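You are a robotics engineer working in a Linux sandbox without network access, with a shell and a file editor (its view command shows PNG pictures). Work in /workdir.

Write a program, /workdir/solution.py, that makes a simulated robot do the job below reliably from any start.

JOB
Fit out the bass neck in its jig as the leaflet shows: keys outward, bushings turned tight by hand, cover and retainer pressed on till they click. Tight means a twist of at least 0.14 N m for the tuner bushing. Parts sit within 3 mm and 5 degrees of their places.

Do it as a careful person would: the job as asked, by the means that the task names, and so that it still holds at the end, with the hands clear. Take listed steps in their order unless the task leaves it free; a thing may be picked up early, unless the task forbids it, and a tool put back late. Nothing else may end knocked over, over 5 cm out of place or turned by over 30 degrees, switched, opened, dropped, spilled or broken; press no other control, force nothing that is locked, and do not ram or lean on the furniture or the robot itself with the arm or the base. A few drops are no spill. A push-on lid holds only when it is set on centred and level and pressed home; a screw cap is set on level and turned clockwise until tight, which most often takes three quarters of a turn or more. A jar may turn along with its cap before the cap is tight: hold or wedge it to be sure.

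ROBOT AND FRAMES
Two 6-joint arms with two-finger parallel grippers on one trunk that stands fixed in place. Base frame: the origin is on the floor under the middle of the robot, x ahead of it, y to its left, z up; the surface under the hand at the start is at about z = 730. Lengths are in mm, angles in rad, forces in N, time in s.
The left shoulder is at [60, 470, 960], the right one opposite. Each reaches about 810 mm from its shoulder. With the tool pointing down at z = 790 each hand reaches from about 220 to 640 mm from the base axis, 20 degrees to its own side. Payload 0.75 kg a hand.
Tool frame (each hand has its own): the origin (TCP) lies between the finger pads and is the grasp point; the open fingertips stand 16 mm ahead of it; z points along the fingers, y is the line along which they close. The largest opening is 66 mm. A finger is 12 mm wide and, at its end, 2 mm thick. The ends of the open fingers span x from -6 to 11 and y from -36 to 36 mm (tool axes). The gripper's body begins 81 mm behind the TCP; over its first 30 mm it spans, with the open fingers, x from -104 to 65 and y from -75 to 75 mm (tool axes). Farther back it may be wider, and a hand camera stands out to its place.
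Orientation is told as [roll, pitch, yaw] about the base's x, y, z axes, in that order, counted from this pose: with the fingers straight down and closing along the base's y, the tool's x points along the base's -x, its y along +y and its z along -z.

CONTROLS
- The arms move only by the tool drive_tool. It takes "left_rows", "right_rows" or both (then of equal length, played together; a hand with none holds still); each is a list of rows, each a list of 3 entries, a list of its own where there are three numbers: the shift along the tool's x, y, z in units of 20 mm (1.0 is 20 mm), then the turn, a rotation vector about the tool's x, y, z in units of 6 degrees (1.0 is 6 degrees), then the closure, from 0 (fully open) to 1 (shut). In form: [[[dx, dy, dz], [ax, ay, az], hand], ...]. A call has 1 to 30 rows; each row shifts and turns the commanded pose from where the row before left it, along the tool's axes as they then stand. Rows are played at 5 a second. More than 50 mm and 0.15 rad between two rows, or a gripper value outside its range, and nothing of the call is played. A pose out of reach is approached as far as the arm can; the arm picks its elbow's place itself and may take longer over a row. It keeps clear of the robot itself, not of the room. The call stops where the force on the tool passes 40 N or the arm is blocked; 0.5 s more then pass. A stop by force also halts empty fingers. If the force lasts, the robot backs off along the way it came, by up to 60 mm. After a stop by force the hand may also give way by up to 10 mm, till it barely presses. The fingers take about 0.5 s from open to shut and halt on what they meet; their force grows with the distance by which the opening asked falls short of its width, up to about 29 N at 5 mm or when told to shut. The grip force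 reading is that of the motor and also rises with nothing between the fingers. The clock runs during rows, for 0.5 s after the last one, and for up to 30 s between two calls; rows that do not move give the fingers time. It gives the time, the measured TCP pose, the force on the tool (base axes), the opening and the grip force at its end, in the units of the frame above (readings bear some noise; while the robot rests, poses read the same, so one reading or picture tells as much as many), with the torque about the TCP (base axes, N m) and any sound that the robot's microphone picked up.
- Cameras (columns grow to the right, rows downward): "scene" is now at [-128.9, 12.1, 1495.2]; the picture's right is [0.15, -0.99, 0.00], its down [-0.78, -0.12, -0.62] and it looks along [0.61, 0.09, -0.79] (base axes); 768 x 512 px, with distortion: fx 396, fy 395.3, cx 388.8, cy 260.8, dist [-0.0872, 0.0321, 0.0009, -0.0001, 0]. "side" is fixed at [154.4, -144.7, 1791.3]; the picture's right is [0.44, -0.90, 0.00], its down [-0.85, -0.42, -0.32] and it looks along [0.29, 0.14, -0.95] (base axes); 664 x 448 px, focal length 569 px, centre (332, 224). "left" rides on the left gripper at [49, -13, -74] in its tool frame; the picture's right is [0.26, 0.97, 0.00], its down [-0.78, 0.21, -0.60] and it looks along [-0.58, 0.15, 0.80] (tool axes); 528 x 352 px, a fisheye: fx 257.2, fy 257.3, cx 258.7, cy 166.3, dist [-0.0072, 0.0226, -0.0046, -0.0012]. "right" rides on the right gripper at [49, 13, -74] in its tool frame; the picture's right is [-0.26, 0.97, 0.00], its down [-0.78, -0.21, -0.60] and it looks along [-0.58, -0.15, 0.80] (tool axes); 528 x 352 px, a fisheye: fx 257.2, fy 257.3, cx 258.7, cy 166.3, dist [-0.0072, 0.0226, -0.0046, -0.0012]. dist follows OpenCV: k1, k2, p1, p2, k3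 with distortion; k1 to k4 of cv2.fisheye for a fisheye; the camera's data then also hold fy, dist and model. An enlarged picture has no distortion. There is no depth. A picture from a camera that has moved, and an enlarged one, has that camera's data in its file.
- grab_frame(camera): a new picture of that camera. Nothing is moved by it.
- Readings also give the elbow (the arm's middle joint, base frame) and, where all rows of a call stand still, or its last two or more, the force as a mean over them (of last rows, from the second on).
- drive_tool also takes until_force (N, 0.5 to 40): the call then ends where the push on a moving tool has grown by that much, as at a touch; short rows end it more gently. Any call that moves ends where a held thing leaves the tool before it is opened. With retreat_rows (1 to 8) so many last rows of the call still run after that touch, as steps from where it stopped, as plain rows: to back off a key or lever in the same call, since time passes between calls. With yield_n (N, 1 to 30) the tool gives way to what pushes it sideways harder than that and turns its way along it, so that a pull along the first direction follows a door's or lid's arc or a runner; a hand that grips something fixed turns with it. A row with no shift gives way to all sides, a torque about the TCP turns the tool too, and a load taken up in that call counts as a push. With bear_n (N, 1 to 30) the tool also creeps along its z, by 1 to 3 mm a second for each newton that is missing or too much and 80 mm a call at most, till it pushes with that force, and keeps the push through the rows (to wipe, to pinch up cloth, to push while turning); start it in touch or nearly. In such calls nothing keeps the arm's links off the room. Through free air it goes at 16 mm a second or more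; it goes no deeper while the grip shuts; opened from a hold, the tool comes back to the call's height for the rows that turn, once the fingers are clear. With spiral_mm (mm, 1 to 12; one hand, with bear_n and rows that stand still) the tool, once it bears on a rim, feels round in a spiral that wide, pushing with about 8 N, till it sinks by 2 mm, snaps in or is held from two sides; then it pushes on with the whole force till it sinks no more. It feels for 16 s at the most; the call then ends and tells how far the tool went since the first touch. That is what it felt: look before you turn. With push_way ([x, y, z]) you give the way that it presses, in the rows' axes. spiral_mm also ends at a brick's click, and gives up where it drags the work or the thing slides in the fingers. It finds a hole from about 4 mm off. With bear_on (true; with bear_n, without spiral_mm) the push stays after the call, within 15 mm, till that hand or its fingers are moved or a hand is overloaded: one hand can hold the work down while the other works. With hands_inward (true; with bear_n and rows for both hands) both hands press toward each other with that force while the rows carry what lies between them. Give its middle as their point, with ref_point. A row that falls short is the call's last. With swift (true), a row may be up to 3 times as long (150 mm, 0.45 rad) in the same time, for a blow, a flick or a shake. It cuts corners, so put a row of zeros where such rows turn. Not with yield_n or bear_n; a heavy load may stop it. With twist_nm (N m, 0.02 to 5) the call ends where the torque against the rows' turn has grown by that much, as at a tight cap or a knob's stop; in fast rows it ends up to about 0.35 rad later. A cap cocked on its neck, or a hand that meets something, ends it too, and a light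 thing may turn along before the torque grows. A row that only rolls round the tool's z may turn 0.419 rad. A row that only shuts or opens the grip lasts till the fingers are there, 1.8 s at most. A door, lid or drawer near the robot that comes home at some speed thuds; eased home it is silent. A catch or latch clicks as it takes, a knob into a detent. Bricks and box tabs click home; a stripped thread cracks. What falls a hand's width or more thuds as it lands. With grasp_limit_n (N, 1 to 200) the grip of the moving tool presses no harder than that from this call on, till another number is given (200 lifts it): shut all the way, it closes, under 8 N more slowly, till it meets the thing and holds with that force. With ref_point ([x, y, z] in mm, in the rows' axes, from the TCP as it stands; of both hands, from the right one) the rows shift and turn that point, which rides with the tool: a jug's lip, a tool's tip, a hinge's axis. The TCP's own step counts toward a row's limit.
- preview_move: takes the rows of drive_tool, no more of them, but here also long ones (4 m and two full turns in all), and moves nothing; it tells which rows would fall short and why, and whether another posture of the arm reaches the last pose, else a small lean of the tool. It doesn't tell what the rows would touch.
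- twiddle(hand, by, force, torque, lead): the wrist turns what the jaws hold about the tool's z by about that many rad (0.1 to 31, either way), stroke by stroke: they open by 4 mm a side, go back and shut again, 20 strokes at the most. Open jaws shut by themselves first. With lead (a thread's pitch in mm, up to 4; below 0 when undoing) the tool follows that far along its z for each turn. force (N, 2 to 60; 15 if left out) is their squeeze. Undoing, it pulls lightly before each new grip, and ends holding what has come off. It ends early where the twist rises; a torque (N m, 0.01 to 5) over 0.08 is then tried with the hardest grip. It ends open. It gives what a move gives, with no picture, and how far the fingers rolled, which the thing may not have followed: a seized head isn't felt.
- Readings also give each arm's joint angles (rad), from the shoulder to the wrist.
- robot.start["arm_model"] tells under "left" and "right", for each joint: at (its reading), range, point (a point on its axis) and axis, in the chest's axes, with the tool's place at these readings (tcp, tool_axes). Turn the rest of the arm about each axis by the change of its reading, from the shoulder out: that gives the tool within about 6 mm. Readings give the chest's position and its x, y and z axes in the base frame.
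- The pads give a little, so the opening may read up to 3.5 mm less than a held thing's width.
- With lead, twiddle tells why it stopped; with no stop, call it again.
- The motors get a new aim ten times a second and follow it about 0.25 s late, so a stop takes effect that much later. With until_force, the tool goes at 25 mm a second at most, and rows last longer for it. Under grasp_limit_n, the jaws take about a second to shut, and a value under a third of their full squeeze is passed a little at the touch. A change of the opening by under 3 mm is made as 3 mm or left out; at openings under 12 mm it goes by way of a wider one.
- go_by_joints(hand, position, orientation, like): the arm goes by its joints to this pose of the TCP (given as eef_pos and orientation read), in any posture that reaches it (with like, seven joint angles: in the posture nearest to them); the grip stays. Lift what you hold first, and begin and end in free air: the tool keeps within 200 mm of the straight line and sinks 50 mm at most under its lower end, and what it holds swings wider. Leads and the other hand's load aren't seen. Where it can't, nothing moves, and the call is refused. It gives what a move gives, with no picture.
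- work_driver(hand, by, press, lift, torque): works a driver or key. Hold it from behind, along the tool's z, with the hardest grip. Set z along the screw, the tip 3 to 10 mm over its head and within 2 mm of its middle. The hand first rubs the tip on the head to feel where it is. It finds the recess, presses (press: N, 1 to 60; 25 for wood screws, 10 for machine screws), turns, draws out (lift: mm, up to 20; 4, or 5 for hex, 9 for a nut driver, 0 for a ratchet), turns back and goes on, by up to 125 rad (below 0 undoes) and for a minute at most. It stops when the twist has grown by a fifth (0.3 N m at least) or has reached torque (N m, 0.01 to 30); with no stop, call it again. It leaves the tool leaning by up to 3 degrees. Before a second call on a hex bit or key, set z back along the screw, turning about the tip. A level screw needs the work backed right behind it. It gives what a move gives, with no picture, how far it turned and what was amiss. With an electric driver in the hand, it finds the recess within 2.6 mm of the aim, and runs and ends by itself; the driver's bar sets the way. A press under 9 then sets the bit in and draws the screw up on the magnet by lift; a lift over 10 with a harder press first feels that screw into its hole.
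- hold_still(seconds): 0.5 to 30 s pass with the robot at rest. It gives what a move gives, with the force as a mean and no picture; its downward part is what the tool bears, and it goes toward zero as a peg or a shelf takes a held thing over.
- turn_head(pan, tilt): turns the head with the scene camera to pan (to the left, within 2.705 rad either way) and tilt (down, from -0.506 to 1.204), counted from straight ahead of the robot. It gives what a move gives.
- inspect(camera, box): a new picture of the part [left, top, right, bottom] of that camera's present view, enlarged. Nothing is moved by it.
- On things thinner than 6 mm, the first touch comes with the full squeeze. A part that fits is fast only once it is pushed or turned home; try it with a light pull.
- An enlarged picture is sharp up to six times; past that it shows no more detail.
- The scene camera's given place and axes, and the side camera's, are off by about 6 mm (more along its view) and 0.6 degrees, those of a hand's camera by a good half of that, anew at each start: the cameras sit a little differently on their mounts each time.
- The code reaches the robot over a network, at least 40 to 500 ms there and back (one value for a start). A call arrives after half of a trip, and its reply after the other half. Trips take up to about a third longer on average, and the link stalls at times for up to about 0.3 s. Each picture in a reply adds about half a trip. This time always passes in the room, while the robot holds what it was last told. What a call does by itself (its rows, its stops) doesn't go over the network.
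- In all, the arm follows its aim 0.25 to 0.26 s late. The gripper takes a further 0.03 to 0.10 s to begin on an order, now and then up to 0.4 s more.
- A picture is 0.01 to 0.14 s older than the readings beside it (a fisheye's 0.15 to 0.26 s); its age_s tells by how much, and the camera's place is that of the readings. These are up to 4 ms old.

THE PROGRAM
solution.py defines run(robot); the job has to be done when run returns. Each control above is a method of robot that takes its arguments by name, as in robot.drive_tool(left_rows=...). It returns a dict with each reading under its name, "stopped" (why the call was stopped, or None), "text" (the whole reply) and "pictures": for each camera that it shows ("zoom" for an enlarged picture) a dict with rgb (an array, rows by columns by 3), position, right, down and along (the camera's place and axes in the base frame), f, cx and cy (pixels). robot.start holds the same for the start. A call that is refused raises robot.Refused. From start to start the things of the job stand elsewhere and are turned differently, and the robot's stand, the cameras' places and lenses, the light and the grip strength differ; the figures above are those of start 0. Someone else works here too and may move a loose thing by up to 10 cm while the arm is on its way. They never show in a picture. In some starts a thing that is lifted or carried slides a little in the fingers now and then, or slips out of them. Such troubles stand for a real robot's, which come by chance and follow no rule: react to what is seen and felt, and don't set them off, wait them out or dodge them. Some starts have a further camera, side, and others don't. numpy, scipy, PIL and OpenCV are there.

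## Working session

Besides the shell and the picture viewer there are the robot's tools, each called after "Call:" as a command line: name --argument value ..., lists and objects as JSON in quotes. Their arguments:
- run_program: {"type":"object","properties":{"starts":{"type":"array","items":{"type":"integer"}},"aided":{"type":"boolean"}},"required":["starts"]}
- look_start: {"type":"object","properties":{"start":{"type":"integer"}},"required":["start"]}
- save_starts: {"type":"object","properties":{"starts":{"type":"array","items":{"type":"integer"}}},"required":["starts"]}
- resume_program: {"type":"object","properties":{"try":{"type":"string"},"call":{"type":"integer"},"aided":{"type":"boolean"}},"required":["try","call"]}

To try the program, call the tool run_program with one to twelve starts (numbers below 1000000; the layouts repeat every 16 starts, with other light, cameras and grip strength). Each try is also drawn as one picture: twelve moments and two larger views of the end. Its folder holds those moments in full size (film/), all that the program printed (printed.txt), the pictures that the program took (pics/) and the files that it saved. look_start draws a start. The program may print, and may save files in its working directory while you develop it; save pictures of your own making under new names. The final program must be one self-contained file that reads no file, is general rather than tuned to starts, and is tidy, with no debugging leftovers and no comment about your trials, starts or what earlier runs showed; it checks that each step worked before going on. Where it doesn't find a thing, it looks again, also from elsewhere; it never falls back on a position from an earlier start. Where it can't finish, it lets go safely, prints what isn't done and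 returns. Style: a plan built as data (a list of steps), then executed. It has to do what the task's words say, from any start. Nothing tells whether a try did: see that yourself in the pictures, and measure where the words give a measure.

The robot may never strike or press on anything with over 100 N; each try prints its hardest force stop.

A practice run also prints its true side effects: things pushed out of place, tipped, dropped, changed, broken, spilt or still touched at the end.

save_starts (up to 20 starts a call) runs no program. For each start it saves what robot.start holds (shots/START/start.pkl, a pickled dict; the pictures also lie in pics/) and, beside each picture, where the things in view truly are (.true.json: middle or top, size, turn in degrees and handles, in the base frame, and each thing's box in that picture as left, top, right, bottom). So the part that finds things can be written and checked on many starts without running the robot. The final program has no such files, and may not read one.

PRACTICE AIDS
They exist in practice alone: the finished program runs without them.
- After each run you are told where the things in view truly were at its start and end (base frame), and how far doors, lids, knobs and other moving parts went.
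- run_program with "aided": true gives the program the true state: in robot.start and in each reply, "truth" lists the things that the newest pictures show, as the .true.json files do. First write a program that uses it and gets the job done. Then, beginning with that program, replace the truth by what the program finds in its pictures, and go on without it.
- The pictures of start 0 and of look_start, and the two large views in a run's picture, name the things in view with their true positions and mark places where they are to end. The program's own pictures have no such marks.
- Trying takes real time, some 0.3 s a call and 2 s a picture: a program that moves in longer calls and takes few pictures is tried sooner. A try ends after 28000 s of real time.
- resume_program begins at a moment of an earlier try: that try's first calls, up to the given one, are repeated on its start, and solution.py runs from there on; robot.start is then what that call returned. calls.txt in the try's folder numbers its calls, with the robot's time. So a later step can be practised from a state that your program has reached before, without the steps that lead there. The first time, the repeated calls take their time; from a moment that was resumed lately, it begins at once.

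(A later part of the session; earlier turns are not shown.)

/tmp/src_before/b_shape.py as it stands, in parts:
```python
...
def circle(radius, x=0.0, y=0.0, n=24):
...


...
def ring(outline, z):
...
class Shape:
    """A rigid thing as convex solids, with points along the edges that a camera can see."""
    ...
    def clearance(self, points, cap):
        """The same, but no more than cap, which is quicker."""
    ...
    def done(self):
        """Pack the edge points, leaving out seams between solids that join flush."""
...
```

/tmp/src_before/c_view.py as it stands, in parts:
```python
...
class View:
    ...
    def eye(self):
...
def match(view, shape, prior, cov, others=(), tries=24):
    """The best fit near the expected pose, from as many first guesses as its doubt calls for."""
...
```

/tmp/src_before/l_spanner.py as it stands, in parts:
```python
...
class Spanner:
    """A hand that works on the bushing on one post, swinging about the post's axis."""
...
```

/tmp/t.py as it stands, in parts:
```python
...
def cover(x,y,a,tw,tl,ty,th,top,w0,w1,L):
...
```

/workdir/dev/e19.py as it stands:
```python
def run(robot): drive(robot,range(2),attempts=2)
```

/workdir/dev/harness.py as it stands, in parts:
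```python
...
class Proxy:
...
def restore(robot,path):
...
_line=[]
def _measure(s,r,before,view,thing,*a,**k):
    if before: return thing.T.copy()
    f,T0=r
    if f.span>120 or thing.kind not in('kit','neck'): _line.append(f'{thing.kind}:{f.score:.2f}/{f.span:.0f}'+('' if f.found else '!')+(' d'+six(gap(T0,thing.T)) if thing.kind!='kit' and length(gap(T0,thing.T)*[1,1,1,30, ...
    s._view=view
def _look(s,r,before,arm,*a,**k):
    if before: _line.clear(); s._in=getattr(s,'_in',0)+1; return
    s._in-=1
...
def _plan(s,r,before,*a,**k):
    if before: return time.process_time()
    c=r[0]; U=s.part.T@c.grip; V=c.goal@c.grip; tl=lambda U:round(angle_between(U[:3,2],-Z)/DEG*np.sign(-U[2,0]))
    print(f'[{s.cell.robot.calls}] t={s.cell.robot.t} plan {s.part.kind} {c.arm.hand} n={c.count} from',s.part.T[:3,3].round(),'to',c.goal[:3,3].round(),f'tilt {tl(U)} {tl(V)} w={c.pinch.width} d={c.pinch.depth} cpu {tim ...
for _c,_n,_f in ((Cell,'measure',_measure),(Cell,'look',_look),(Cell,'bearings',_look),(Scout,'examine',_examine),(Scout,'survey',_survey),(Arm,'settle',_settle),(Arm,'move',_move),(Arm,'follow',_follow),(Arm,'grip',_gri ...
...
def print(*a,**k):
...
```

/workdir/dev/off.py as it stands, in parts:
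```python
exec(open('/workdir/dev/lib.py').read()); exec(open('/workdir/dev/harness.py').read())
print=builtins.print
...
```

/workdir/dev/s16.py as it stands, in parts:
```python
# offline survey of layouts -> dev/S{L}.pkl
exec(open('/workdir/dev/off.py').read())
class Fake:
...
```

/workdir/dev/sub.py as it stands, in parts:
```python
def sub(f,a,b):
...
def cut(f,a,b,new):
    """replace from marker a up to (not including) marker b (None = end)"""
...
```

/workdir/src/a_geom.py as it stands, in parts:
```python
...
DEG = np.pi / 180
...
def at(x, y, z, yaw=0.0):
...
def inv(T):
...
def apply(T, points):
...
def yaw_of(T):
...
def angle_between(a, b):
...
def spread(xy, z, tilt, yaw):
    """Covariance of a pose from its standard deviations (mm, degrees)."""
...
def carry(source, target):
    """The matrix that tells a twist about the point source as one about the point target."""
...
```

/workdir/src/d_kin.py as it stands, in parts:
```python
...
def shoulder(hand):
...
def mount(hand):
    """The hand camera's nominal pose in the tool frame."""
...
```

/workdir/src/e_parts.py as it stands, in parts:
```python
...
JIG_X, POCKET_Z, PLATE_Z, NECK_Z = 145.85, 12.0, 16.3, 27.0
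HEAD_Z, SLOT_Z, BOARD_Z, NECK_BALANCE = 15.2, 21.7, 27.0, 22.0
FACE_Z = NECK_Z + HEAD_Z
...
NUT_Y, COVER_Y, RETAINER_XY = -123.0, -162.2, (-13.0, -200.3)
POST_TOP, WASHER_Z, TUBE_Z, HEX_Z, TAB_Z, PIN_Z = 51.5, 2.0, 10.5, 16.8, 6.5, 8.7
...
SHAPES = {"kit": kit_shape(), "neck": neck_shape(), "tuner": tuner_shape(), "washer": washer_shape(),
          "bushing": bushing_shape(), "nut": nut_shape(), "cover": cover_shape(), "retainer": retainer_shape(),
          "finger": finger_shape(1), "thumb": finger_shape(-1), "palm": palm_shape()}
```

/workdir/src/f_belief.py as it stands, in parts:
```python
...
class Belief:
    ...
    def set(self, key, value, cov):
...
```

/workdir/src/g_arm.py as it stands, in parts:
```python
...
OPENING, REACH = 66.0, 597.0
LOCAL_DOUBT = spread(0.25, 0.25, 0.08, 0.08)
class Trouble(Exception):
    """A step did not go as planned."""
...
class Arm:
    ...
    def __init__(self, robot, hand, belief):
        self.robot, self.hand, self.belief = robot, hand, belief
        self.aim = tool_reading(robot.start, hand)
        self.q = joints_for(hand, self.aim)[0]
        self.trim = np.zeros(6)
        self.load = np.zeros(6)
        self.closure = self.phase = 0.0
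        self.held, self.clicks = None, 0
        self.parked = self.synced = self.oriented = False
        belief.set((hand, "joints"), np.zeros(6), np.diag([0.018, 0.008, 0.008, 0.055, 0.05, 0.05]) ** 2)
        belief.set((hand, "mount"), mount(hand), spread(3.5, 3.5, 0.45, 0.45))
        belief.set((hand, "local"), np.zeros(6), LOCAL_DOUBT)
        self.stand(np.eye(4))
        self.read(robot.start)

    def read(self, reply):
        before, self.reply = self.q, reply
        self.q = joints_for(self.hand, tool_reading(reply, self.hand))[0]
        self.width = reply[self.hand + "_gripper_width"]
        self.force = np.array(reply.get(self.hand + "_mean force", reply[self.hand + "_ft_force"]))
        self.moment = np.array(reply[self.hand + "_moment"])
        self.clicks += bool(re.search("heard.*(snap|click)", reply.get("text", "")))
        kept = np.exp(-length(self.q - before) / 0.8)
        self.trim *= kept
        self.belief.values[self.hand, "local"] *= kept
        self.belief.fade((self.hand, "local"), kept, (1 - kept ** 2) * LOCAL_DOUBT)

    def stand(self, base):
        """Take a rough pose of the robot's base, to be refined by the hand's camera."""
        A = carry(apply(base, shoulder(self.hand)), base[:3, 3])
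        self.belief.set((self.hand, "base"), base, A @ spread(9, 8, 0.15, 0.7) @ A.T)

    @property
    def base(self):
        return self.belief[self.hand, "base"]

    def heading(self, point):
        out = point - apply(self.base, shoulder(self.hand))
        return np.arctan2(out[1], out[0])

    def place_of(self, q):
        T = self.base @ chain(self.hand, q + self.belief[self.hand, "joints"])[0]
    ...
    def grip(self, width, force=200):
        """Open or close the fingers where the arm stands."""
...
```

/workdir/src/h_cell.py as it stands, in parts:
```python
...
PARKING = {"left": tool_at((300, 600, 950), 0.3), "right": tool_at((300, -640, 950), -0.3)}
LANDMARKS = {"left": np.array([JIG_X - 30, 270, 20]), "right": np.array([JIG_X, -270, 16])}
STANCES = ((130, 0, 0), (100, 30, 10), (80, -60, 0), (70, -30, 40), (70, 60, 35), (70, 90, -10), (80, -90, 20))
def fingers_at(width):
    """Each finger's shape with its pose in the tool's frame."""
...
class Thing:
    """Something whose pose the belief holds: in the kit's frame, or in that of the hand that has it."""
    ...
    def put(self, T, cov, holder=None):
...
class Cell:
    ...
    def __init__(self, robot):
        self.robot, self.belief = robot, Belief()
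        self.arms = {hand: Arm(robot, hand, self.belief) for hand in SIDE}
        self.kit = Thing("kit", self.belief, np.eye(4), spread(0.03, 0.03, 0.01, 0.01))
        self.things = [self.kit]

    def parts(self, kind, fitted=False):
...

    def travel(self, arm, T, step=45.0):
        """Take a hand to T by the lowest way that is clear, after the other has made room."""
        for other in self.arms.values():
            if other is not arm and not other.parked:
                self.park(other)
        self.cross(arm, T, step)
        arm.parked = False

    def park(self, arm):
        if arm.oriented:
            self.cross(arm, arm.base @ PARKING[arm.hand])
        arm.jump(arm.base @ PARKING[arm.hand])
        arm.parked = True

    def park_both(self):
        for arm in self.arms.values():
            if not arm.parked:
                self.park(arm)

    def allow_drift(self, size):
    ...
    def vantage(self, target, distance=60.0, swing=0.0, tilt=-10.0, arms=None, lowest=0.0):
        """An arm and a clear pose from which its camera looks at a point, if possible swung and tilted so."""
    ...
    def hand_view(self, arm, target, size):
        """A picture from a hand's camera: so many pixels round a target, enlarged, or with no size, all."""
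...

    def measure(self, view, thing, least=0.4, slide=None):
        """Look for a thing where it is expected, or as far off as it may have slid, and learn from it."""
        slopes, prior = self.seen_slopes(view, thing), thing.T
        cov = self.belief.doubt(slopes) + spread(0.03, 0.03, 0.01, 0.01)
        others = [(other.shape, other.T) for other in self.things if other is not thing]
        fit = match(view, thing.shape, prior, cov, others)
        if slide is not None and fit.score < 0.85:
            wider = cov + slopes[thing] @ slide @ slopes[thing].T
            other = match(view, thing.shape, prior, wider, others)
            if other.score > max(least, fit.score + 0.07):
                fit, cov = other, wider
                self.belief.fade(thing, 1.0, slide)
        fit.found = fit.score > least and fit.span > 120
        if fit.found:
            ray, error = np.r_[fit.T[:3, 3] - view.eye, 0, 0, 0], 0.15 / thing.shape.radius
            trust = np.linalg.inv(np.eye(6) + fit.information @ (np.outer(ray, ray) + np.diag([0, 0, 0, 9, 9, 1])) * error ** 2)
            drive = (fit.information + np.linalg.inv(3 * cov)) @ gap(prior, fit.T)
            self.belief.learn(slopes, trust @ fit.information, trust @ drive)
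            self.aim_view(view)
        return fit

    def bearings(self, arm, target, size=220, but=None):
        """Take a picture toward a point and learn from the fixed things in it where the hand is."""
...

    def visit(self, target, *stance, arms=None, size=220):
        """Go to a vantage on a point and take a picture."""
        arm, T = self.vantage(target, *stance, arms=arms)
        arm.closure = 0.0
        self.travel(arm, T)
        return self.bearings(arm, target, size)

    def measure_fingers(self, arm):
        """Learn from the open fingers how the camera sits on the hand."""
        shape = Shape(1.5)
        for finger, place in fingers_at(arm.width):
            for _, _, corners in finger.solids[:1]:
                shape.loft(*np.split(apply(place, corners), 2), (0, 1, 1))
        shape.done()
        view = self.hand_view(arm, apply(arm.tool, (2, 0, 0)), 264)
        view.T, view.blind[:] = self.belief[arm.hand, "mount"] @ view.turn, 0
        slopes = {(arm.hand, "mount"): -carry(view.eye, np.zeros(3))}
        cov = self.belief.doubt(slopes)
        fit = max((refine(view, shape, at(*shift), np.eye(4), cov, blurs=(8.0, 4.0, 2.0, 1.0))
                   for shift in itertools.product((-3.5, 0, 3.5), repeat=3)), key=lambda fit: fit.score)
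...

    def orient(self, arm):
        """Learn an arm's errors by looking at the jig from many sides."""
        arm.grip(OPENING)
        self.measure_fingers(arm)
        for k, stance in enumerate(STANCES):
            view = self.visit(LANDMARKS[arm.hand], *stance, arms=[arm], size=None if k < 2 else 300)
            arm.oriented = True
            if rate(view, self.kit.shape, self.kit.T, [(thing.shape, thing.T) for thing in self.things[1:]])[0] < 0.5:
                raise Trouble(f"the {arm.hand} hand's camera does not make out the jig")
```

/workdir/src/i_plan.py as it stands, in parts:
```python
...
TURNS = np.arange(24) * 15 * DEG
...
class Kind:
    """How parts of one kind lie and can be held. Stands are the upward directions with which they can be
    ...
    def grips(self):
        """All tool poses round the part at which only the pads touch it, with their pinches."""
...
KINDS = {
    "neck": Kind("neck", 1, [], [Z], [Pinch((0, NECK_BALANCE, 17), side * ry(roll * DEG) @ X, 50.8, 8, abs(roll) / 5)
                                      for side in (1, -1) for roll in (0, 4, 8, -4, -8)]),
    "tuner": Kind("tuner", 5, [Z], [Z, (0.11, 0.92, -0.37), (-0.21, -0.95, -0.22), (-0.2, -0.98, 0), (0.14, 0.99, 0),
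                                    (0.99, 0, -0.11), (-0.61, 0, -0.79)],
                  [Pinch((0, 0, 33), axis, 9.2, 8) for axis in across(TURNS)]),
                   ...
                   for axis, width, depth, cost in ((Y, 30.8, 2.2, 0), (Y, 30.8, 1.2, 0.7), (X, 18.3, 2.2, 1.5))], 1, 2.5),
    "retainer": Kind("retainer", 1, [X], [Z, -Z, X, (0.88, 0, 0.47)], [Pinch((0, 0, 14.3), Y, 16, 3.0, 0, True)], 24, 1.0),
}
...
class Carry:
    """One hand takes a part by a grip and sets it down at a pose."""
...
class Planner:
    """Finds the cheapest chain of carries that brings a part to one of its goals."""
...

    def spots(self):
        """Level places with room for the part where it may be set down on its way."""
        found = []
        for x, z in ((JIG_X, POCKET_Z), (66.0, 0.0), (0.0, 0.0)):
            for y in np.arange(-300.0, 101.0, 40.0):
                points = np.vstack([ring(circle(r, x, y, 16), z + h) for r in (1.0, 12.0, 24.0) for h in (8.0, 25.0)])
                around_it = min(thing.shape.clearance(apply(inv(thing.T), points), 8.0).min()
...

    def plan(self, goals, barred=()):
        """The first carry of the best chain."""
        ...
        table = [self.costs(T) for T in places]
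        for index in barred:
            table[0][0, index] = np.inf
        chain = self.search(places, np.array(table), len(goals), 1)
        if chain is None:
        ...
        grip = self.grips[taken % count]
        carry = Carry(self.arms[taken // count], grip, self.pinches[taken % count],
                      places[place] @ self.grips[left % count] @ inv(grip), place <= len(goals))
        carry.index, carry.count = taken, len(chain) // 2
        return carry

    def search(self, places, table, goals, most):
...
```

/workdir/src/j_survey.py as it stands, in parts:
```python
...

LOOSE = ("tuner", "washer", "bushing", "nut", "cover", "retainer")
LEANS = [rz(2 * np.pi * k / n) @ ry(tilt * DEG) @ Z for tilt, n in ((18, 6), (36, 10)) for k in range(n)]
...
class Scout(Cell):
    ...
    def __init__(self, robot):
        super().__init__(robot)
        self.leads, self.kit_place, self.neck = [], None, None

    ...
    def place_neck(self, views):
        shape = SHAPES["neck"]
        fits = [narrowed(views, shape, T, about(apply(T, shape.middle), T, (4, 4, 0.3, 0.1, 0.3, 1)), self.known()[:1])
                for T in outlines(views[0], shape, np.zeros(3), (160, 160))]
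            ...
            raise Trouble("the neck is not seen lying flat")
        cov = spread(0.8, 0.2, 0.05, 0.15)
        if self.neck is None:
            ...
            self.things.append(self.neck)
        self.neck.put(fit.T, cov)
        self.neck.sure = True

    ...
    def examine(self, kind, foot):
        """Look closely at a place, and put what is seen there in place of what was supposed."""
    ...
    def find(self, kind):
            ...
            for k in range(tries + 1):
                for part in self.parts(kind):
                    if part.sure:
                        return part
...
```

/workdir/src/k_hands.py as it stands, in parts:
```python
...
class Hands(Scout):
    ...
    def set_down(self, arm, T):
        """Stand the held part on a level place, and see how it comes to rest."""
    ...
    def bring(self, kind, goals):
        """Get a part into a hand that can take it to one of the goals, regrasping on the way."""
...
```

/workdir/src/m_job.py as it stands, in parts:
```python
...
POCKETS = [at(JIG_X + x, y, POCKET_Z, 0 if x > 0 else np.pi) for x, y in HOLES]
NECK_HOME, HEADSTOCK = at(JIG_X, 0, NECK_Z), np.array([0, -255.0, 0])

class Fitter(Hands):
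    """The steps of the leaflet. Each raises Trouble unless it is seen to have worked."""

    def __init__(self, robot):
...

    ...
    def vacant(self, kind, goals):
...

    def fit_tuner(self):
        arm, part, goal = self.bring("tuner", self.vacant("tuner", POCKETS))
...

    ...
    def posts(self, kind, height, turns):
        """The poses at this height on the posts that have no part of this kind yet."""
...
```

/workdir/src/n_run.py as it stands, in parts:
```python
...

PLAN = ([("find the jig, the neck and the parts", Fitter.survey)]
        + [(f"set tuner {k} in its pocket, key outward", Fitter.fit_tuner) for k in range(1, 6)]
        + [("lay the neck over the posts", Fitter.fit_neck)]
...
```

```bash
cd /workdir && python - <<'E'
exec(open('dev/sub.py').read())
open('src/b_shape.py','a').write('''

def joined(members):
    """Shapes at given poses as one."""
    whole = Shape(members[0][0].step)
    for shape, T in members:
        R, rows = T[:3, :3], shape.rows
        whole.solids += [(normals @ R.T, offsets + normals @ R.T @ T[:3, 3], apply(T, corners))
                         for normals, offsets, corners in shape.solids]
        whole.rows += list(np.c_[apply(T, rows[:, :3]), rows[:, 3:12] @ np.kron(np.eye(3), R.T), rows[:, 12:]])
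    return whole.done()
''')
sub('src/h_cell.py','''np.array([JIG_X - 30, 270, 20])''','''np.array([JIG_X - 60, 270, 20])''')
sub('src/h_cell.py','''    def measure(self, view, thing, least=0.4, slide=None):''','''    def measure(self, view, thing, least=0.4, slide=None, shape=None):''')
sub('src/h_cell.py','''        fit = match(view, thing.shape, prior, cov, others)
''','''        fit = match(view, shape or thing.shape, prior, cov, others)
''')
cut('src/h_cell.py','    def visit(self','        view = self.hand_view(arm, apply(arm.tool, (2, 0, 0)), 264)','''    def face(self, target, *stance, arms=None):
        """Take a hand to a vantage on a point."""
        arm, T = self.vantage(target, *stance, arms=arms)
        arm.closure = 0.0
        self.travel(arm, T)
        return arm

    def visit(self, target, *stance, arms=None, size=220):
        return self.bearings(self.face(target, *stance, arms=arms), target, size)

    def measure_fingers(self, arm):
        """Learn from the open fingers how the camera sits on the hand."""
        shape = joined(fingers_at(arm.width))
''')
cut('src/h_cell.py','    def orient(self',None,'''    def orient(self, arm):
        """Learn an arm's errors by looking at the jig and the neck from many sides."""
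        scene = joined([(thing.shape, thing.T) for thing in self.things if thing.kind in ("kit", "neck")])
        target, found = LANDMARKS[arm.hand], []
        arm.start_over(inv(self.kit_place))
        arm.grip(OPENING)
        self.measure_fingers(arm)
        for stance in STANCES:
            self.face(target, *stance, arms=[arm])
            view = self.hand_view(arm, target, None if sum(found) < 2 else 340)
            found.append(self.measure(view, self.kit, 0.55, shape=scene).found)
            if found.count(False) > 2:
                raise Trouble(f"the {arm.hand} hand's camera does not make out the jig")
        arm.oriented = True
''')
sub('src/h_cell.py','''        self.things = [self.kit]
''','''        self.things, self.kit_place = [self.kit], None
''')
sub('src/h_cell.py','''        if arm.oriented:
            self.cross''','''        if self.kit_place is not None:
            self.cross''')
sub('src/j_survey.py','''        self.leads, self.kit_place, self.neck = [], None, None''','''        self.leads, self.neck = [], None''')
sub('src/j_survey.py','''            for arm in self.arms.values():
                arm.stand(inv(T))
                arm.oriented = False
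''','''            for arm in self.arms.values():
                arm.start_over(inv(T))
''')
sub('src/j_survey.py','(4, 4, 0.3, 0.1, 0.3, 1)','(4, 4, 0.02, 0.003, 0.01, 1)')
sub('src/j_survey.py','cov = spread(0.8, 0.2, 0.05, 0.15)','cov = spread(0.5, 0.1, 0.02, 0.1)')
sub('src/j_survey.py','''        self.neck.put(fit.T, cov)
''','''        self.neck.put(at(*fit.T[:2, 3], 0, yaw_of(fit.T)), cov)
''')
cut('src/g_arm.py','        self.parked = self.synced','    def read(self','''        self.parked = self.synced = False
        self.start_over(np.eye(4))
        self.read(robot.start)

''')
cut('src/g_arm.py','    def stand(self','    @property\n    def base','''    def start_over(self, base):
        """Take a rough pose of the robot's base; it and the arm's errors are yet to be learnt."""
        hand, A = self.hand, carry(apply(base, shoulder(self.hand)), base[:3, 3])
        self.belief.set((hand, "base"), base, A @ spread(9, 8, 0.15, 0.7) @ A.T)
        self.belief.set((hand, "joints"), np.zeros(6), np.diag([0.018, 0.008, 0.008, 0.055, 0.05, 0.05]) ** 2)
        self.belief.set((hand, "mount"), mount(hand), spread(3.5, 3.5, 0.45, 0.45))
        self.belief.set((hand, "local"), np.zeros(6), LOCAL_DOUBT)
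        self.oriented = False

''')
sub('dev/harness.py','''    s._view=view
''','''    s._view=view
    if k.get('shape'): s._in=1; _look(s,None,False,view.arm); _line.clear()
''')
E
cat > dev/p16.py <<'E'
# offline planning of all parts from the surveyed layouts
exec(open('/workdir/dev/off.py').read())
Planner.plan=Planner.plan.__closure__[0].cell_contents
for L in map(int,sys.argv[1:]):
    f,_=restore(Proxy(R()),f'/workdir/dev/state_L{L}.pkl'); out=[]; t0=time.time()
    def go(kind,goals,part=None):
        parts=f.parts(kind)
        if not parts: out.append('MISSING'+kind); return
        part=part or parts[0]; s=kind[0]
        for _ in range(6):
            try: j=Planner(f,part).plan(goals)
            except Trouble: s+=f'!FAIL{part.T[:3,3].round()}{part.T[2,2]:.1f}'; break
            s+=j.arm.hand[0].upper()+str(round(max(angle_between((T@j.grip)[:3,2],-Z) for T in (part.T,j.goal))/DEG)); part.put(j.goal,np.eye(6)*.01)
            if j.final: break
        else: s+='!LOOP'
        if '!' in s: part.put(goals[0],np.eye(6)*.01)
        part.fitted=True; out.append(s); return j if '!' not in s else None
    for k in range(5): go('tuner',f.vacant('tuner',POCKETS))
    for g in f.vacant('tuner',POCKETS): t=Thing('tuner',f.belief,g,np.eye(6)); t.fitted=True; f.things.append(t)
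    go('neck',[NECK_HOME])
    for k in range(5): go('washer',f.posts('washer',FACE_Z,[0]))
    for k in range(5):
        j=go('bushing',f.posts('bushing',FACE_Z+WASHER_Z-TUBE_Z,TURNS[:4]))
        if j:
            try: sp=Spanner(f,j.arm,j.goal); out[-1]+=f'/{sp.tilt/DEG:.0f}'
            except Trouble: out[-1]+='/FAIL'
    go('nut',[f.neck.T@at(0,NUT_Y,SLOT_Z,a) for a in (0,np.pi)]); go('cover',[f.neck.T@at(0,COVER_Y,HEAD_Z-TAB_Z)]); go('retainer',[f.neck.T@at(*RETAINER_XY,HEAD_Z-PIN_Z)])
    print(L,*out,f'{time.time()-t0:.0f}s',flush=True)
E
python - <<'E'
s=open('/workdir/dev/p16.py').read().replace("Planner.plan=Planner.plan.__closure__[0].cell_contents","print_=print; print=lambda *a,**k: None if str(a[0]).startswith('[') else print_(*a,**k)")
open('/workdir/dev/p16.py','w').write(s)
E
(timeout 560 python dev/p16.py 0 1 2 3 4 5 6 7 > /tmp/o1 2>&1 & timeout 560 python dev/p16.py 8 9 10 11 12 13 14 15 > /tmp/o2 2>&1; wait); cat /tmp/o1 /tmp/o2 | cut -c1-330
```

```text
0 tL20R10 tL50R10 tL15R15 tL20R10 tL30R15 nL15 wR40 wL11R10 wL11R5 wL11R5 wL10R10 bR0/0 bR5/0 bR5/0 bR16/0 bR20/12 nR30 cR35R20 rR10 13s
1 tL25R0 tL10R0 tL35R0 tL10R0 tL10R0 nL10 wR5 wR15 wR30 wR40 wL1R5 bR0/0 bR0/0 bR1/0 bR0/0 bR3/0 nR5 cR10 rR5 10s
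2 tL25R0 tR40 tL10R0 tL10R0 tL15R0 nL15 wR15 wR5 wR25 wL1R0 wR40 bR5/0 bR1/0 bR0/0 bR5/0 bR1/0 nR5 cR10 rR5 11s
3 tL25 tL25 tL35 tL40 MISSINGtuner nL0 wL26 wL30 wL35 wL40 wL50 bR0/0 bR0/0 bR6/0 bR0/0 bR10/0 nR25 cR5 rR5 4s
4 tL20R25 tL55R25 tL45R25 tL25R25 tL20R30 nL30 wL16R15 wL16R20 wL16R20 wL11R25 wL11R30 bR10/0 bR15/8 bR20/12 bR20/20 bR30/28 nR45 cR40 rR20 7s
5 tL20R0 tL10R5 tL10R5 tL15R0 tL15R0 nL15 wR20 wR35 wL1R10 wL1R10 wR45 bR0/0 bR1/0 bR1/0 bR1/0 bR1/0 nR10 cR2 rR0 10s
6 tL25R10 tL40 tL35 tL10R10 tL10R5 nL0 wL40 wL40 wL50 wL50 wL5R5 bR5/0 bR0/0 bR0/0 bR10/0 bR16/12 n!FAIL[ 237. -288.   -0.]1.0 cR25 rR10 7s
7 tL20R10 tL40R5 tL30R10 tL15R15 tL15R20 nL25 wR30 wL11R5 wR40 wL11R5 wL10R5 bR0/0 bR0/0 bR0/0 bR11/0 MISSINGbushing nR20 cR25 rR5 7s
8 tL25 tL25 tL35 tL35 MISSINGtuner nL0 wL25 wL25 wL35 wL35 wL45 bR0/0 bR6/0 bR10/0 bR15/8 bR55/20 nR40 MISSINGcover rR15 5s
9 tL45R0 tL40R5 tL15R0 tR45 tL20R0 nL25 wR25 wR35 wR15 wL1R10 wL1R5 bR0/0 bR0/0 bR0/0 bR1/0 bR1/0 nR8 cR10 rR0 13s
10 tL40 tL40 tL5R0 tL5R0 tL5R5 nL0 wR26 wR36 wL40 wL1R0 wL0R0 bR0/0 bR0/0 bR1/0 bR1/0 bR1/0 n!FAIL[  72. -259.   -0.]1.0 cR5 rR5 11s
11 tL25 tL40 tL10R5 tL30 tL35 nL0 wL30 wL31 wL40 wL40 wL50 bR0/0 bR5/0 bR0/0 bR1/0 bR10/0 nR25 cR22 rR50R55 7s
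12 tL40R10 tL30R15 tL45R10 tL30R25 tL30R20 nL35 wR35 wR50 wL16R10 wL16R10 wL11R20 bR0/0 bR5/0 bR20/0 bR15/8 bR20/16 nR35 MISSINGcover rR10 6s
13 tL35 tL35 tL15R5 tL45 tL15R5 nL0 wL35 wL35 wL45 wL45 wL0R5 bR0/0 bR0/0 bR5/0 bR10/0 bR16/12 nR30 cR37 rR10 6s
14 tL30 tL25 tL40 tL5R15 tL15R15 nL0 wL30 wL30 wL40 wL40 wL50 bR5/0 bR10/0 bR15/4 bR20/12 bR26/24 nR13L15 cR30L20 rR20 7s
15 tL20 tL15 tL25 tL30 tL40 nL0 wL15 wL16 wL25 wL30 wL35 bR0/0 bR0/0 bR1/0 bR10/0 bR15/12 nR30 cR35 rR10 4s
```

```bash
cd /workdir && python - <<'E'
exec(open('dev/sub.py').read())
cut('src/i_plan.py','    def spots(self):','    def plan(self','''    def spots(self):
        """Level places where the part may be set down on its way."""
        places = [(x, y, z) for x, z in ((JIG_X, POCKET_Z), (66, 0), (0, 0)) for y in range(-300, 101, 40) if z == 0 or y > -140]
        return self.cell.roomy(places, self.part)

''')
sub('src/i_plan.py','''    def plan(self, goals, barred=()):''','''    def plan(self, goals):''')
sub('src/i_plan.py','''        for index in barred:
            table[0][0, index] = np.inf
''','')
sub('src/i_plan.py','''        carry = Carry(self.arms[taken // count], grip, self.pinches[taken % count],
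                      places[place] @ self.grips[left % count] @ inv(grip), place <= len(goals))
        carry.index, carry.count = taken, len(chain) // 2
        return carry
''','''        return Carry(self.arms[taken // count], grip, self.pinches[taken % count],
                     places[place] @ self.grips[left % count] @ inv(grip), place <= len(goals))
''')
sub('dev/harness.py','n={c.count}','final={c.final}')
sub('src/h_cell.py','''    def travel(self''','''    def roomy(self, places, part):
        """The poses of those level places that have room for a part."""
        probes = np.vstack([ring(circle(r, n=16), h) for r in (1.0, 12.0, 24.0) for h in (8.0, 25.0)])
        return [at(*place) for place in places
                if all(thing.shape.clearance(apply(inv(thing.T), probes + place), 8.0).min() > 6
                       for thing in self.things if thing is not part)]

    def travel(self''')
sub('src/j_survey.py','''                for part in self.parts(kind):
                    if part.sure:''','''                for part in reversed(self.parts(kind)):
                    if part.sure:''')
sub('src/m_job.py','''    def fit_tuner(self):''','''    def clear_jig(self):
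        """Move aside the parts that the keys or the neck would cover."""
        for _ in range(8):
            part = next((thing for thing in self.things if thing.kind in LOOSE[1:] and not thing.fitted
                         and covered(apply(thing.T, thing.shape.corners))), None)
            if part is None:
                return
            if not part.sure:
                self.examine(part.kind, part.centre * (1, 1, 0))
                continue
            spots = [T for T in self.roomy(SIDINGS, part) if not covered(ring(circle(30, *T[:2, 3]), 0))]
            arm, _, goal = self.bring(part.kind, [T @ rest for T in spots[:4] for rest in KINDS[part.kind].rests[:12]])
            self.set_down(arm, goal)
        raise Trouble("the jig is not clear")

    def fit_tuner(self):''')
sub('src/m_job.py','''

class Fitter''','''ASSEMBLY = joined([(SHAPES["neck"], NECK_HOME)] + [(SHAPES["tuner"], T) for T in POCKETS])
SIDINGS = [(x, y, 0) for y in range(-365, -466, -20) for x in range(10, 231, 22)] + [(228, -120, 0), (228, -70, 0)]


def covered(points):
    """Whether any of these points lies under or close beside the neck and its tuners once they are in the jig."""
    return min(ASSEMBLY.clearance(ring(points[:, :2], z), 20.0).min() for z in (21.0, 35.0)) < 12


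class Fitter''')
sub('src/n_run.py','''Fitter.survey)]
''','''Fitter.survey), ("clear the jig", Fitter.clear_jig)]
''')
sub('src/i_plan.py','''Kind("retainer", 1, [X],''','''Kind("retainer", 1, [Z, X],''')
s=open('dev/p16.py').read()
s=s.replace("    for k in range(5): go('tuner'","""    for part in [t for t in f.things if t.kind in LOOSE[1:] and covered(apply(t.T,t.shape.corners))]:
        spots=[T for T in f.roomy(SIDINGS,part) if not covered(ring(circle(30,*T[:2,3]),0))]; out.append(f'CLEAR{part.T[:2,3].round()}{len(spots)}')
        go(part.kind,[T@r for T in spots[:4] for r in KINDS[part.kind].rests[:12]],part); part.fitted=False; out.append(f'{part.T[:2,3].round()}')
    if os.environ.get('C'): print(L,*out); continue
    for k in range(5): go('tuner'""")
open('dev/p16.py','w').write(s)
E
C=1 python dev/p16.py 0 1 2 3 4 5 6 7 8 9 10 11 12 13 14 15 | cut -c1-200 | tr '\n' ';'; python dev/p16.py 6 10 | cut -c1-330;  echo "def run(robot): drive(robot,attempts=3)" > dev/e19.py; dev/mk dev/e19.py
```

```text
0 CLEAR[ 240. -339.]12 bR16 [ 208. -405.];1;2 CLEAR[ 222. -340.]11 bR6 [ 186. -385.];3 CLEAR[ 241. -319.]9 bR6 [  76. -425.];4;5;6 CLEAR[ 237. -288.]10 nR20 [ 230. -425.];7;8;9;10 CLEAR[  72. -259.]12 nR1 [  98. -365.];11;12 CLEAR[ 234. -342.]9 bR20 [ 120. -365.];13 CLEAR[ 227. -350.]7 bR6 [ 120. -405.];14;15;6 CLEAR[ 237. -288.]10 nR20 [ 230. -425.] tL25R10 tL40 tL35 tL10R10 tL10R5 nL0 wL40 wL40 wL50 wL50 wL5R5 bR5/0 bR0/0 bR0/0 bR10/0 bR16/12 nR35 cR25 rR10 10s
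10 CLEAR[  72. -259.]12 nR1 [  98. -365.] tL40 tL40 tL5R0 tL5R0 tL5R5 nL0 wR26 wR36 wL40 wL1R0 wL0R0 bR0/0 bR0/0 bR1/0 bR1/0 bR1/0 nR5 cR5 rR5 9s
```

```bash
cd /workdir && sed -i 's/for z in (21.0, 35.0)) < 12/for z in (21.0, 35.0)) < 8/' src/m_job.py && dev/mk dev/e19.py
```

```text
(no output)
```

Call:
run_program --starts '[1,4,10,15]' --aided true

```text
start 1: the program ran to its end; ended at 2424 s after 997 calls; force stops 1, the hardest at 40 N; side effects: none; picture: runs/045_start1/film.png
truly, at the start (base frame, mm): bass neck middle [294.0, -5.0, 753.0], turned -90.0 degrees; bass tuner middle [574.0, 339.0, 766.0], turned -36.0 degrees; tuner washer middle [366.0, 225.0, 749.0], turned -90.0 degrees; bass tuner middle [596.0, 223.0, 766.0], turned -116.0 degrees; tuner washer middle [366.0, 169.0, 749.0], turned -90.0 degrees; bass tuner middle [621.0, 137.0, 766.0], turned -9.0 degrees; tuner washer middle [366.0, 113.0, 749.0], turned -90.0 degrees; bass tuner middle [540.0, 104.0, 766.0], turned -90.0 degrees; tuner washer middle [366.0, 57.0, 749.0], turned -90.0 degrees; bass tuner middle [634.0, 60.0, 766.0], turned -80.0 degrees; tuner washer middle [366.0, 1.0, 749.0], turned -90.0 degrees; bone nut middle [302.0, -416.0, 744.0], turned 88.0 degrees; tuner bushing middle [370.0, -412.0, 748.0], turned 178.0 degrees; tuner bushing middle [390.0, -492.0, 748.0], turned -4.0 degrees; tuner bushing middle [445.0, -384.0, 748.0], turned 170.0 degrees; tuner bushing middle [465.0, -479.0, 748.0], turned -123.0 degrees
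truly, at the end (base frame, mm): bass neck middle [441.0, -5.0, 780.0], turned -90.0 degrees; bass tuner middle [396.0, -235.0, 778.0], turned 88.0 degrees; tuner washer middle [417.0, -243.0, 783.0], turned -164.0 degrees; bass tuner middle [485.0, -264.0, 778.0], turned -92.0 degrees; tuner washer middle [464.0, -256.0, 783.0], turned 151.0 degrees; bass tuner middle [485.0, -316.0, 778.0], turned -92.0 degrees; tuner washer middle [463.0, -308.0, 783.0], turned 179.0 degrees; bass tuner middle [396.0, -287.0, 778.0], turned 87.0 degrees; tuner washer middle [463.0, -205.0, 783.0], turned -140.0 degrees; bass tuner middle [484.0, -212.0, 778.0], turned -90.0 degrees; tuner washer middle [417.0, -295.0, 783.0], turned -133.0 degrees; bone nut middle [440.0, -127.0, 793.0], turned 90.0 degrees; tuner bushing middle [417.0, -295.0, 782.0], turned 168.0 degrees; tuner bushing middle [417.0, -243.0, 782.0], turned -25.0 degrees; tuner bushing middle [463.0, -205.0, 782.0], turned 159.0 degrees; tuner bushing middle [464.0, -257.0, 782.0], turned -145.0 degrees
Could not put washer 5 on its post: the fingers did not close on the washer.
!!   at call 472
Could not turn bushing 2 tight: stopped in row 1 (right hand): the force on the tool passed its limit at 40 N (the readings are from after the stop); the commanded pose is now the measured one.
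!!   at call 633
Could not press the retainer on: the retainer does not click.
!!   at call 941
== done 18:855 19:892 20:995 t 2424.1

start 4: the program ran to its end; ended at 2984 s after 1021 calls; force stops 0; side effects: none; picture: runs/045_start4/film.png
truly, at the start (base frame, mm): bass neck middle [444.0, 95.0, 753.0], turned -90.0 degrees; bass tuner middle [690.0, 390.0, 766.0], turned -90.0 degrees; tuner washer middle [516.0, 325.0, 749.0], turned -90.0 degrees; bass tuner middle [690.0, 328.0, 766.0], turned -90.0 degrees; tuner washer middle [516.0, 269.0, 749.0], turned -90.0 degrees; bass tuner middle [690.0, 266.0, 766.0], turned -90.0 degrees; tuner washer middle [516.0, 213.0, 749.0], turned -90.0 degrees; bass tuner middle [708.0, 141.0, 766.0], turned 133.0 degrees; tuner washer middle [516.0, 157.0, 749.0], turned -90.0 degrees; bass tuner middle [775.0, 313.0, 766.0], turned -152.0 degrees; tuner washer middle [516.0, 101.0, 749.0], turned -90.0 degrees; bone nut middle [412.0, -385.0, 744.0], turned 50.0 degrees; tuner bushing middle [552.0, -262.0, 748.0], turned 85.0 degrees; tuner bushing middle [575.0, -360.0, 748.0], turned 145.0 degrees; tuner bushing middle [597.0, -297.0, 748.0], turned -90.0 degrees; tuner bushing middle [639.0, -313.0, 748.0], turned 105.0 degrees
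truly, at the end (base frame, mm): bass neck middle [591.0, 95.0, 780.0], turned -90.0 degrees; bass tuner middle [635.0, -112.0, 778.0], turned -90.0 degrees; tuner washer middle [569.0, -142.0, 783.0], turned -122.0 degrees; bass tuner middle [635.0, -216.0, 778.0], turned -90.0 degrees; tuner washer middle [613.0, -210.0, 783.0], turned -119.0 degrees; bass tuner middle [635.0, -164.0, 778.0], turned -90.0 degrees; tuner washer middle [568.0, -194.0, 783.0], turned -124.0 degrees; bass tuner middle [546.0, -136.0, 778.0], turned 89.0 degrees; tuner washer middle [520.0, 164.0, 751.0], turned -60.0 degrees; bass tuner middle [546.0, -188.0, 778.0], turned 90.0 degrees; tuner washer middle [516.0, 100.0, 762.0], turned -124.0 degrees; bone nut middle [412.0, -385.0, 744.0], turned 50.0 degrees; tuner bushing middle [552.0, -262.0, 748.0], turned 85.0 degrees; tuner bushing middle [575.0, -360.0, 748.0], turned 145.0 degrees; tuner bushing middle [596.0, -297.0, 748.0], turned -90.0 degrees; tuner bushing middle [639.0, -313.0, 748.0], turned 105.0 degrees
Could not set tuner 5 in its pocket, key outward: the tuner does not sit right.
!!   at call 278
Could not put washer 1 on its post: the washer is not in the fingers as it should be.
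!!   at call 370
Could not put washer 1 on its post: the fingers did not close on the washer.
!!   at call 408
Could not put washer 4 on its post: no washer is found.
!!   at call 727
Could not put washer 4 on its post: no washer is found.
!!   at call 865
Could not put washer 4 on its post: no washer is found.
!!   at call 1017
!! gave up at step 11 call 1019
== done 8:484 9:533 10:573 t 2984.2

start 10: the program ran to its end; ended at 1334 s after 608 calls; force stops 0; side effects: none; picture: runs/045_start10/film.png
truly, at the start (base frame, mm): bass neck middle [294.0, 95.0, 753.0], turned -90.0 degrees; bass tuner middle [546.0, 362.0, 766.0], turned 173.0 degrees; tuner washer middle [366.0, 325.0, 749.0], turned -90.0 degrees; bass tuner middle [622.0, 368.0, 766.0], turned 3.0 degrees; tuner washer middle [366.0, 269.0, 749.0], turned -90.0 degrees; bass tuner middle [540.0, 266.0, 766.0], turned -90.0 degrees; tuner washer middle [366.0, 213.0, 749.0], turned -90.0 degrees; bass tuner middle [540.0, 204.0, 766.0], turned -90.0 degrees; tuner washer middle [366.0, 157.0, 749.0], turned -90.0 degrees; bass tuner middle [626.0, 178.0, 766.0], turned 173.0 degrees; tuner washer middle [366.0, 101.0, 749.0], turned -90.0 degrees; bone nut middle [366.0, -164.0, 744.0], turned 14.0 degrees; tuner bushing middle [385.0, -323.0, 748.0], turned -72.0 degrees; tuner bushing middle [415.0, -405.0, 738.0], turned 21.0 degrees; tuner bushing middle [445.0, -332.0, 748.0], turned -158.0 degrees; tuner bushing middle [485.0, -402.0, 738.0], turned -1.0 degrees
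truly, at the end (base frame, mm): bass neck middle [440.0, 95.0, 780.0], turned -90.0 degrees; bass tuner middle [396.0, -188.0, 778.0], turned 91.0 degrees; tuner washer middle [354.0, 313.0, 751.0], turned -111.0 degrees; bass tuner middle [485.0, -216.0, 778.0], turned -90.0 degrees; tuner washer middle [419.0, -195.0, 783.0], turned -167.0 degrees; bass tuner middle [485.0, -163.0, 778.0], turned -89.0 degrees; tuner washer middle [418.0, -145.0, 783.0], turned 149.0 degrees; bass tuner middle [485.0, -111.0, 778.0], turned -89.0 degrees; tuner washer middle [464.0, -210.0, 783.0], turned 164.0 degrees; bass tuner middle [396.0, -136.0, 778.0], turned 91.0 degrees; tuner washer middle [465.0, -105.0, 783.0], turned -129.0 degrees; bone nut middle [393.0, -269.0, 744.0], turned -60.0 degrees; tuner bushing middle [385.0, -323.0, 748.0], turned -72.0 degrees; tuner bushing middle [415.0, -405.0, 738.0], turned 21.0 degrees; tuner bushing middle [445.0, -332.0, 748.0], turned -158.0 degrees; tuner bushing middle [485.0, -402.0, 738.0], turned -1.0 degrees
Could not set tuner 1 in its pocket, key outward: the tuner does not go in.
!!   at call 135
Could not put washer 3 on its post: the fingers did not close on the washer.
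!!   at call 444
Could not put washer 3 on its post: the fingers did not close on the washer.
!!   at call 492
Could not put washer 5 on its post: no way is seen to carry the washer.
!!   at call 600
Could not put washer 5 on its post: no way is seen to carry the washer.
!!   at call 602
Could not put washer 5 on its post: no way is seen to carry the washer.
!!   at call 604
!! gave up at step 12 call 606
== done 9:433 10:552 11:594 t 1333.5

start 15: the program ran to its end; ended at 1148 s after 558 calls; force stops 1, the hardest at 40 N; side effects: none; picture: runs/045_start15/film.png
truly, at the start (base frame, mm): bass neck middle [294.0, 195.0, 753.0], turned -90.0 degrees; bass tuner middle [536.0, 504.0, 766.0], turned 36.0 degrees; tuner washer middle [366.0, 425.0, 749.0], turned -90.0 degrees; bass tuner middle [540.0, 428.0, 766.0], turned -90.0 degrees; tuner washer middle [366.0, 369.0, 749.0], turned -90.0 degrees; bass tuner middle [582.0, 314.0, 766.0], turned 87.0 degrees; tuner washer middle [366.0, 313.0, 749.0], turned -90.0 degrees; bass tuner middle [630.0, 463.0, 766.0], turned -113.0 degrees; tuner washer middle [366.0, 257.0, 749.0], turned -90.0 degrees; bass tuner middle [582.0, 241.0, 766.0], turned -26.0 degrees; tuner washer middle [366.0, 201.0, 749.0], turned -90.0 degrees; bone nut middle [245.0, -202.0, 744.0], turned 52.0 degrees; tuner bushing middle [378.0, -171.0, 748.0], turned -4.0 degrees; tuner bushing middle [408.0, -233.0, 748.0], turned -111.0 degrees; tuner bushing middle [447.0, -197.0, 748.0], turned -90.0 degrees; tuner bushing middle [462.0, -290.0, 748.0], turned 164.0 degrees
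truly, at the end (base frame, mm): bass neck middle [439.0, 196.0, 780.0], turned -90.0 degrees; bass tuner middle [396.0, -87.0, 778.0], turned 90.0 degrees; tuner washer middle [462.0, -107.0, 783.0], turned 151.0 degrees; bass tuner middle [485.0, -115.0, 778.0], turned -90.0 degrees; tuner washer middle [416.0, -94.0, 783.0], turned 160.0 degrees; bass tuner middle [396.0, -35.0, 778.0], turned 90.0 degrees; tuner washer middle [462.0, -56.0, 783.0], turned 64.0 degrees; bass tuner middle [485.0, -62.0, 778.0], turned -89.0 degrees; tuner washer middle [416.0, -42.0, 783.0], turned 178.0 degrees; bass tuner middle [485.0, -10.0, 778.0], turned -89.0 degrees; tuner washer middle [462.0, -5.0, 783.0], turned -147.0 degrees; bone nut middle [245.0, -202.0, 744.0], turned 52.0 degrees; tuner bushing middle [463.0, -108.0, 792.0], turned -62.0 degrees; tuner bushing middle [408.0, -233.0, 748.0], turned -111.0 degrees; tuner bushing middle [446.0, -197.0, 748.0], turned -90.0 degrees; tuner bushing middle [462.0, -290.0, 748.0], turned 164.0 degrees
Could not put washer 3 on its post: stopped in row 3 (left hand): the force on the tool passed its limit at 40 N (the readings are from after the stop); the commanded pose is now the measured one.
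!!   at call 266
Could not turn bushing 1 tight: a bushing does not pass its washer.
!!   at call 436
Could not turn bushing 1 tight: a bushing does not pass its washer.
!!   at call 495
Could not turn bushing 1 tight: a bushing does not pass its washer.
!!   at call 554
!! gave up at step 13 call 556
== done 10:303 11:323 12:354 t 1147.8
```

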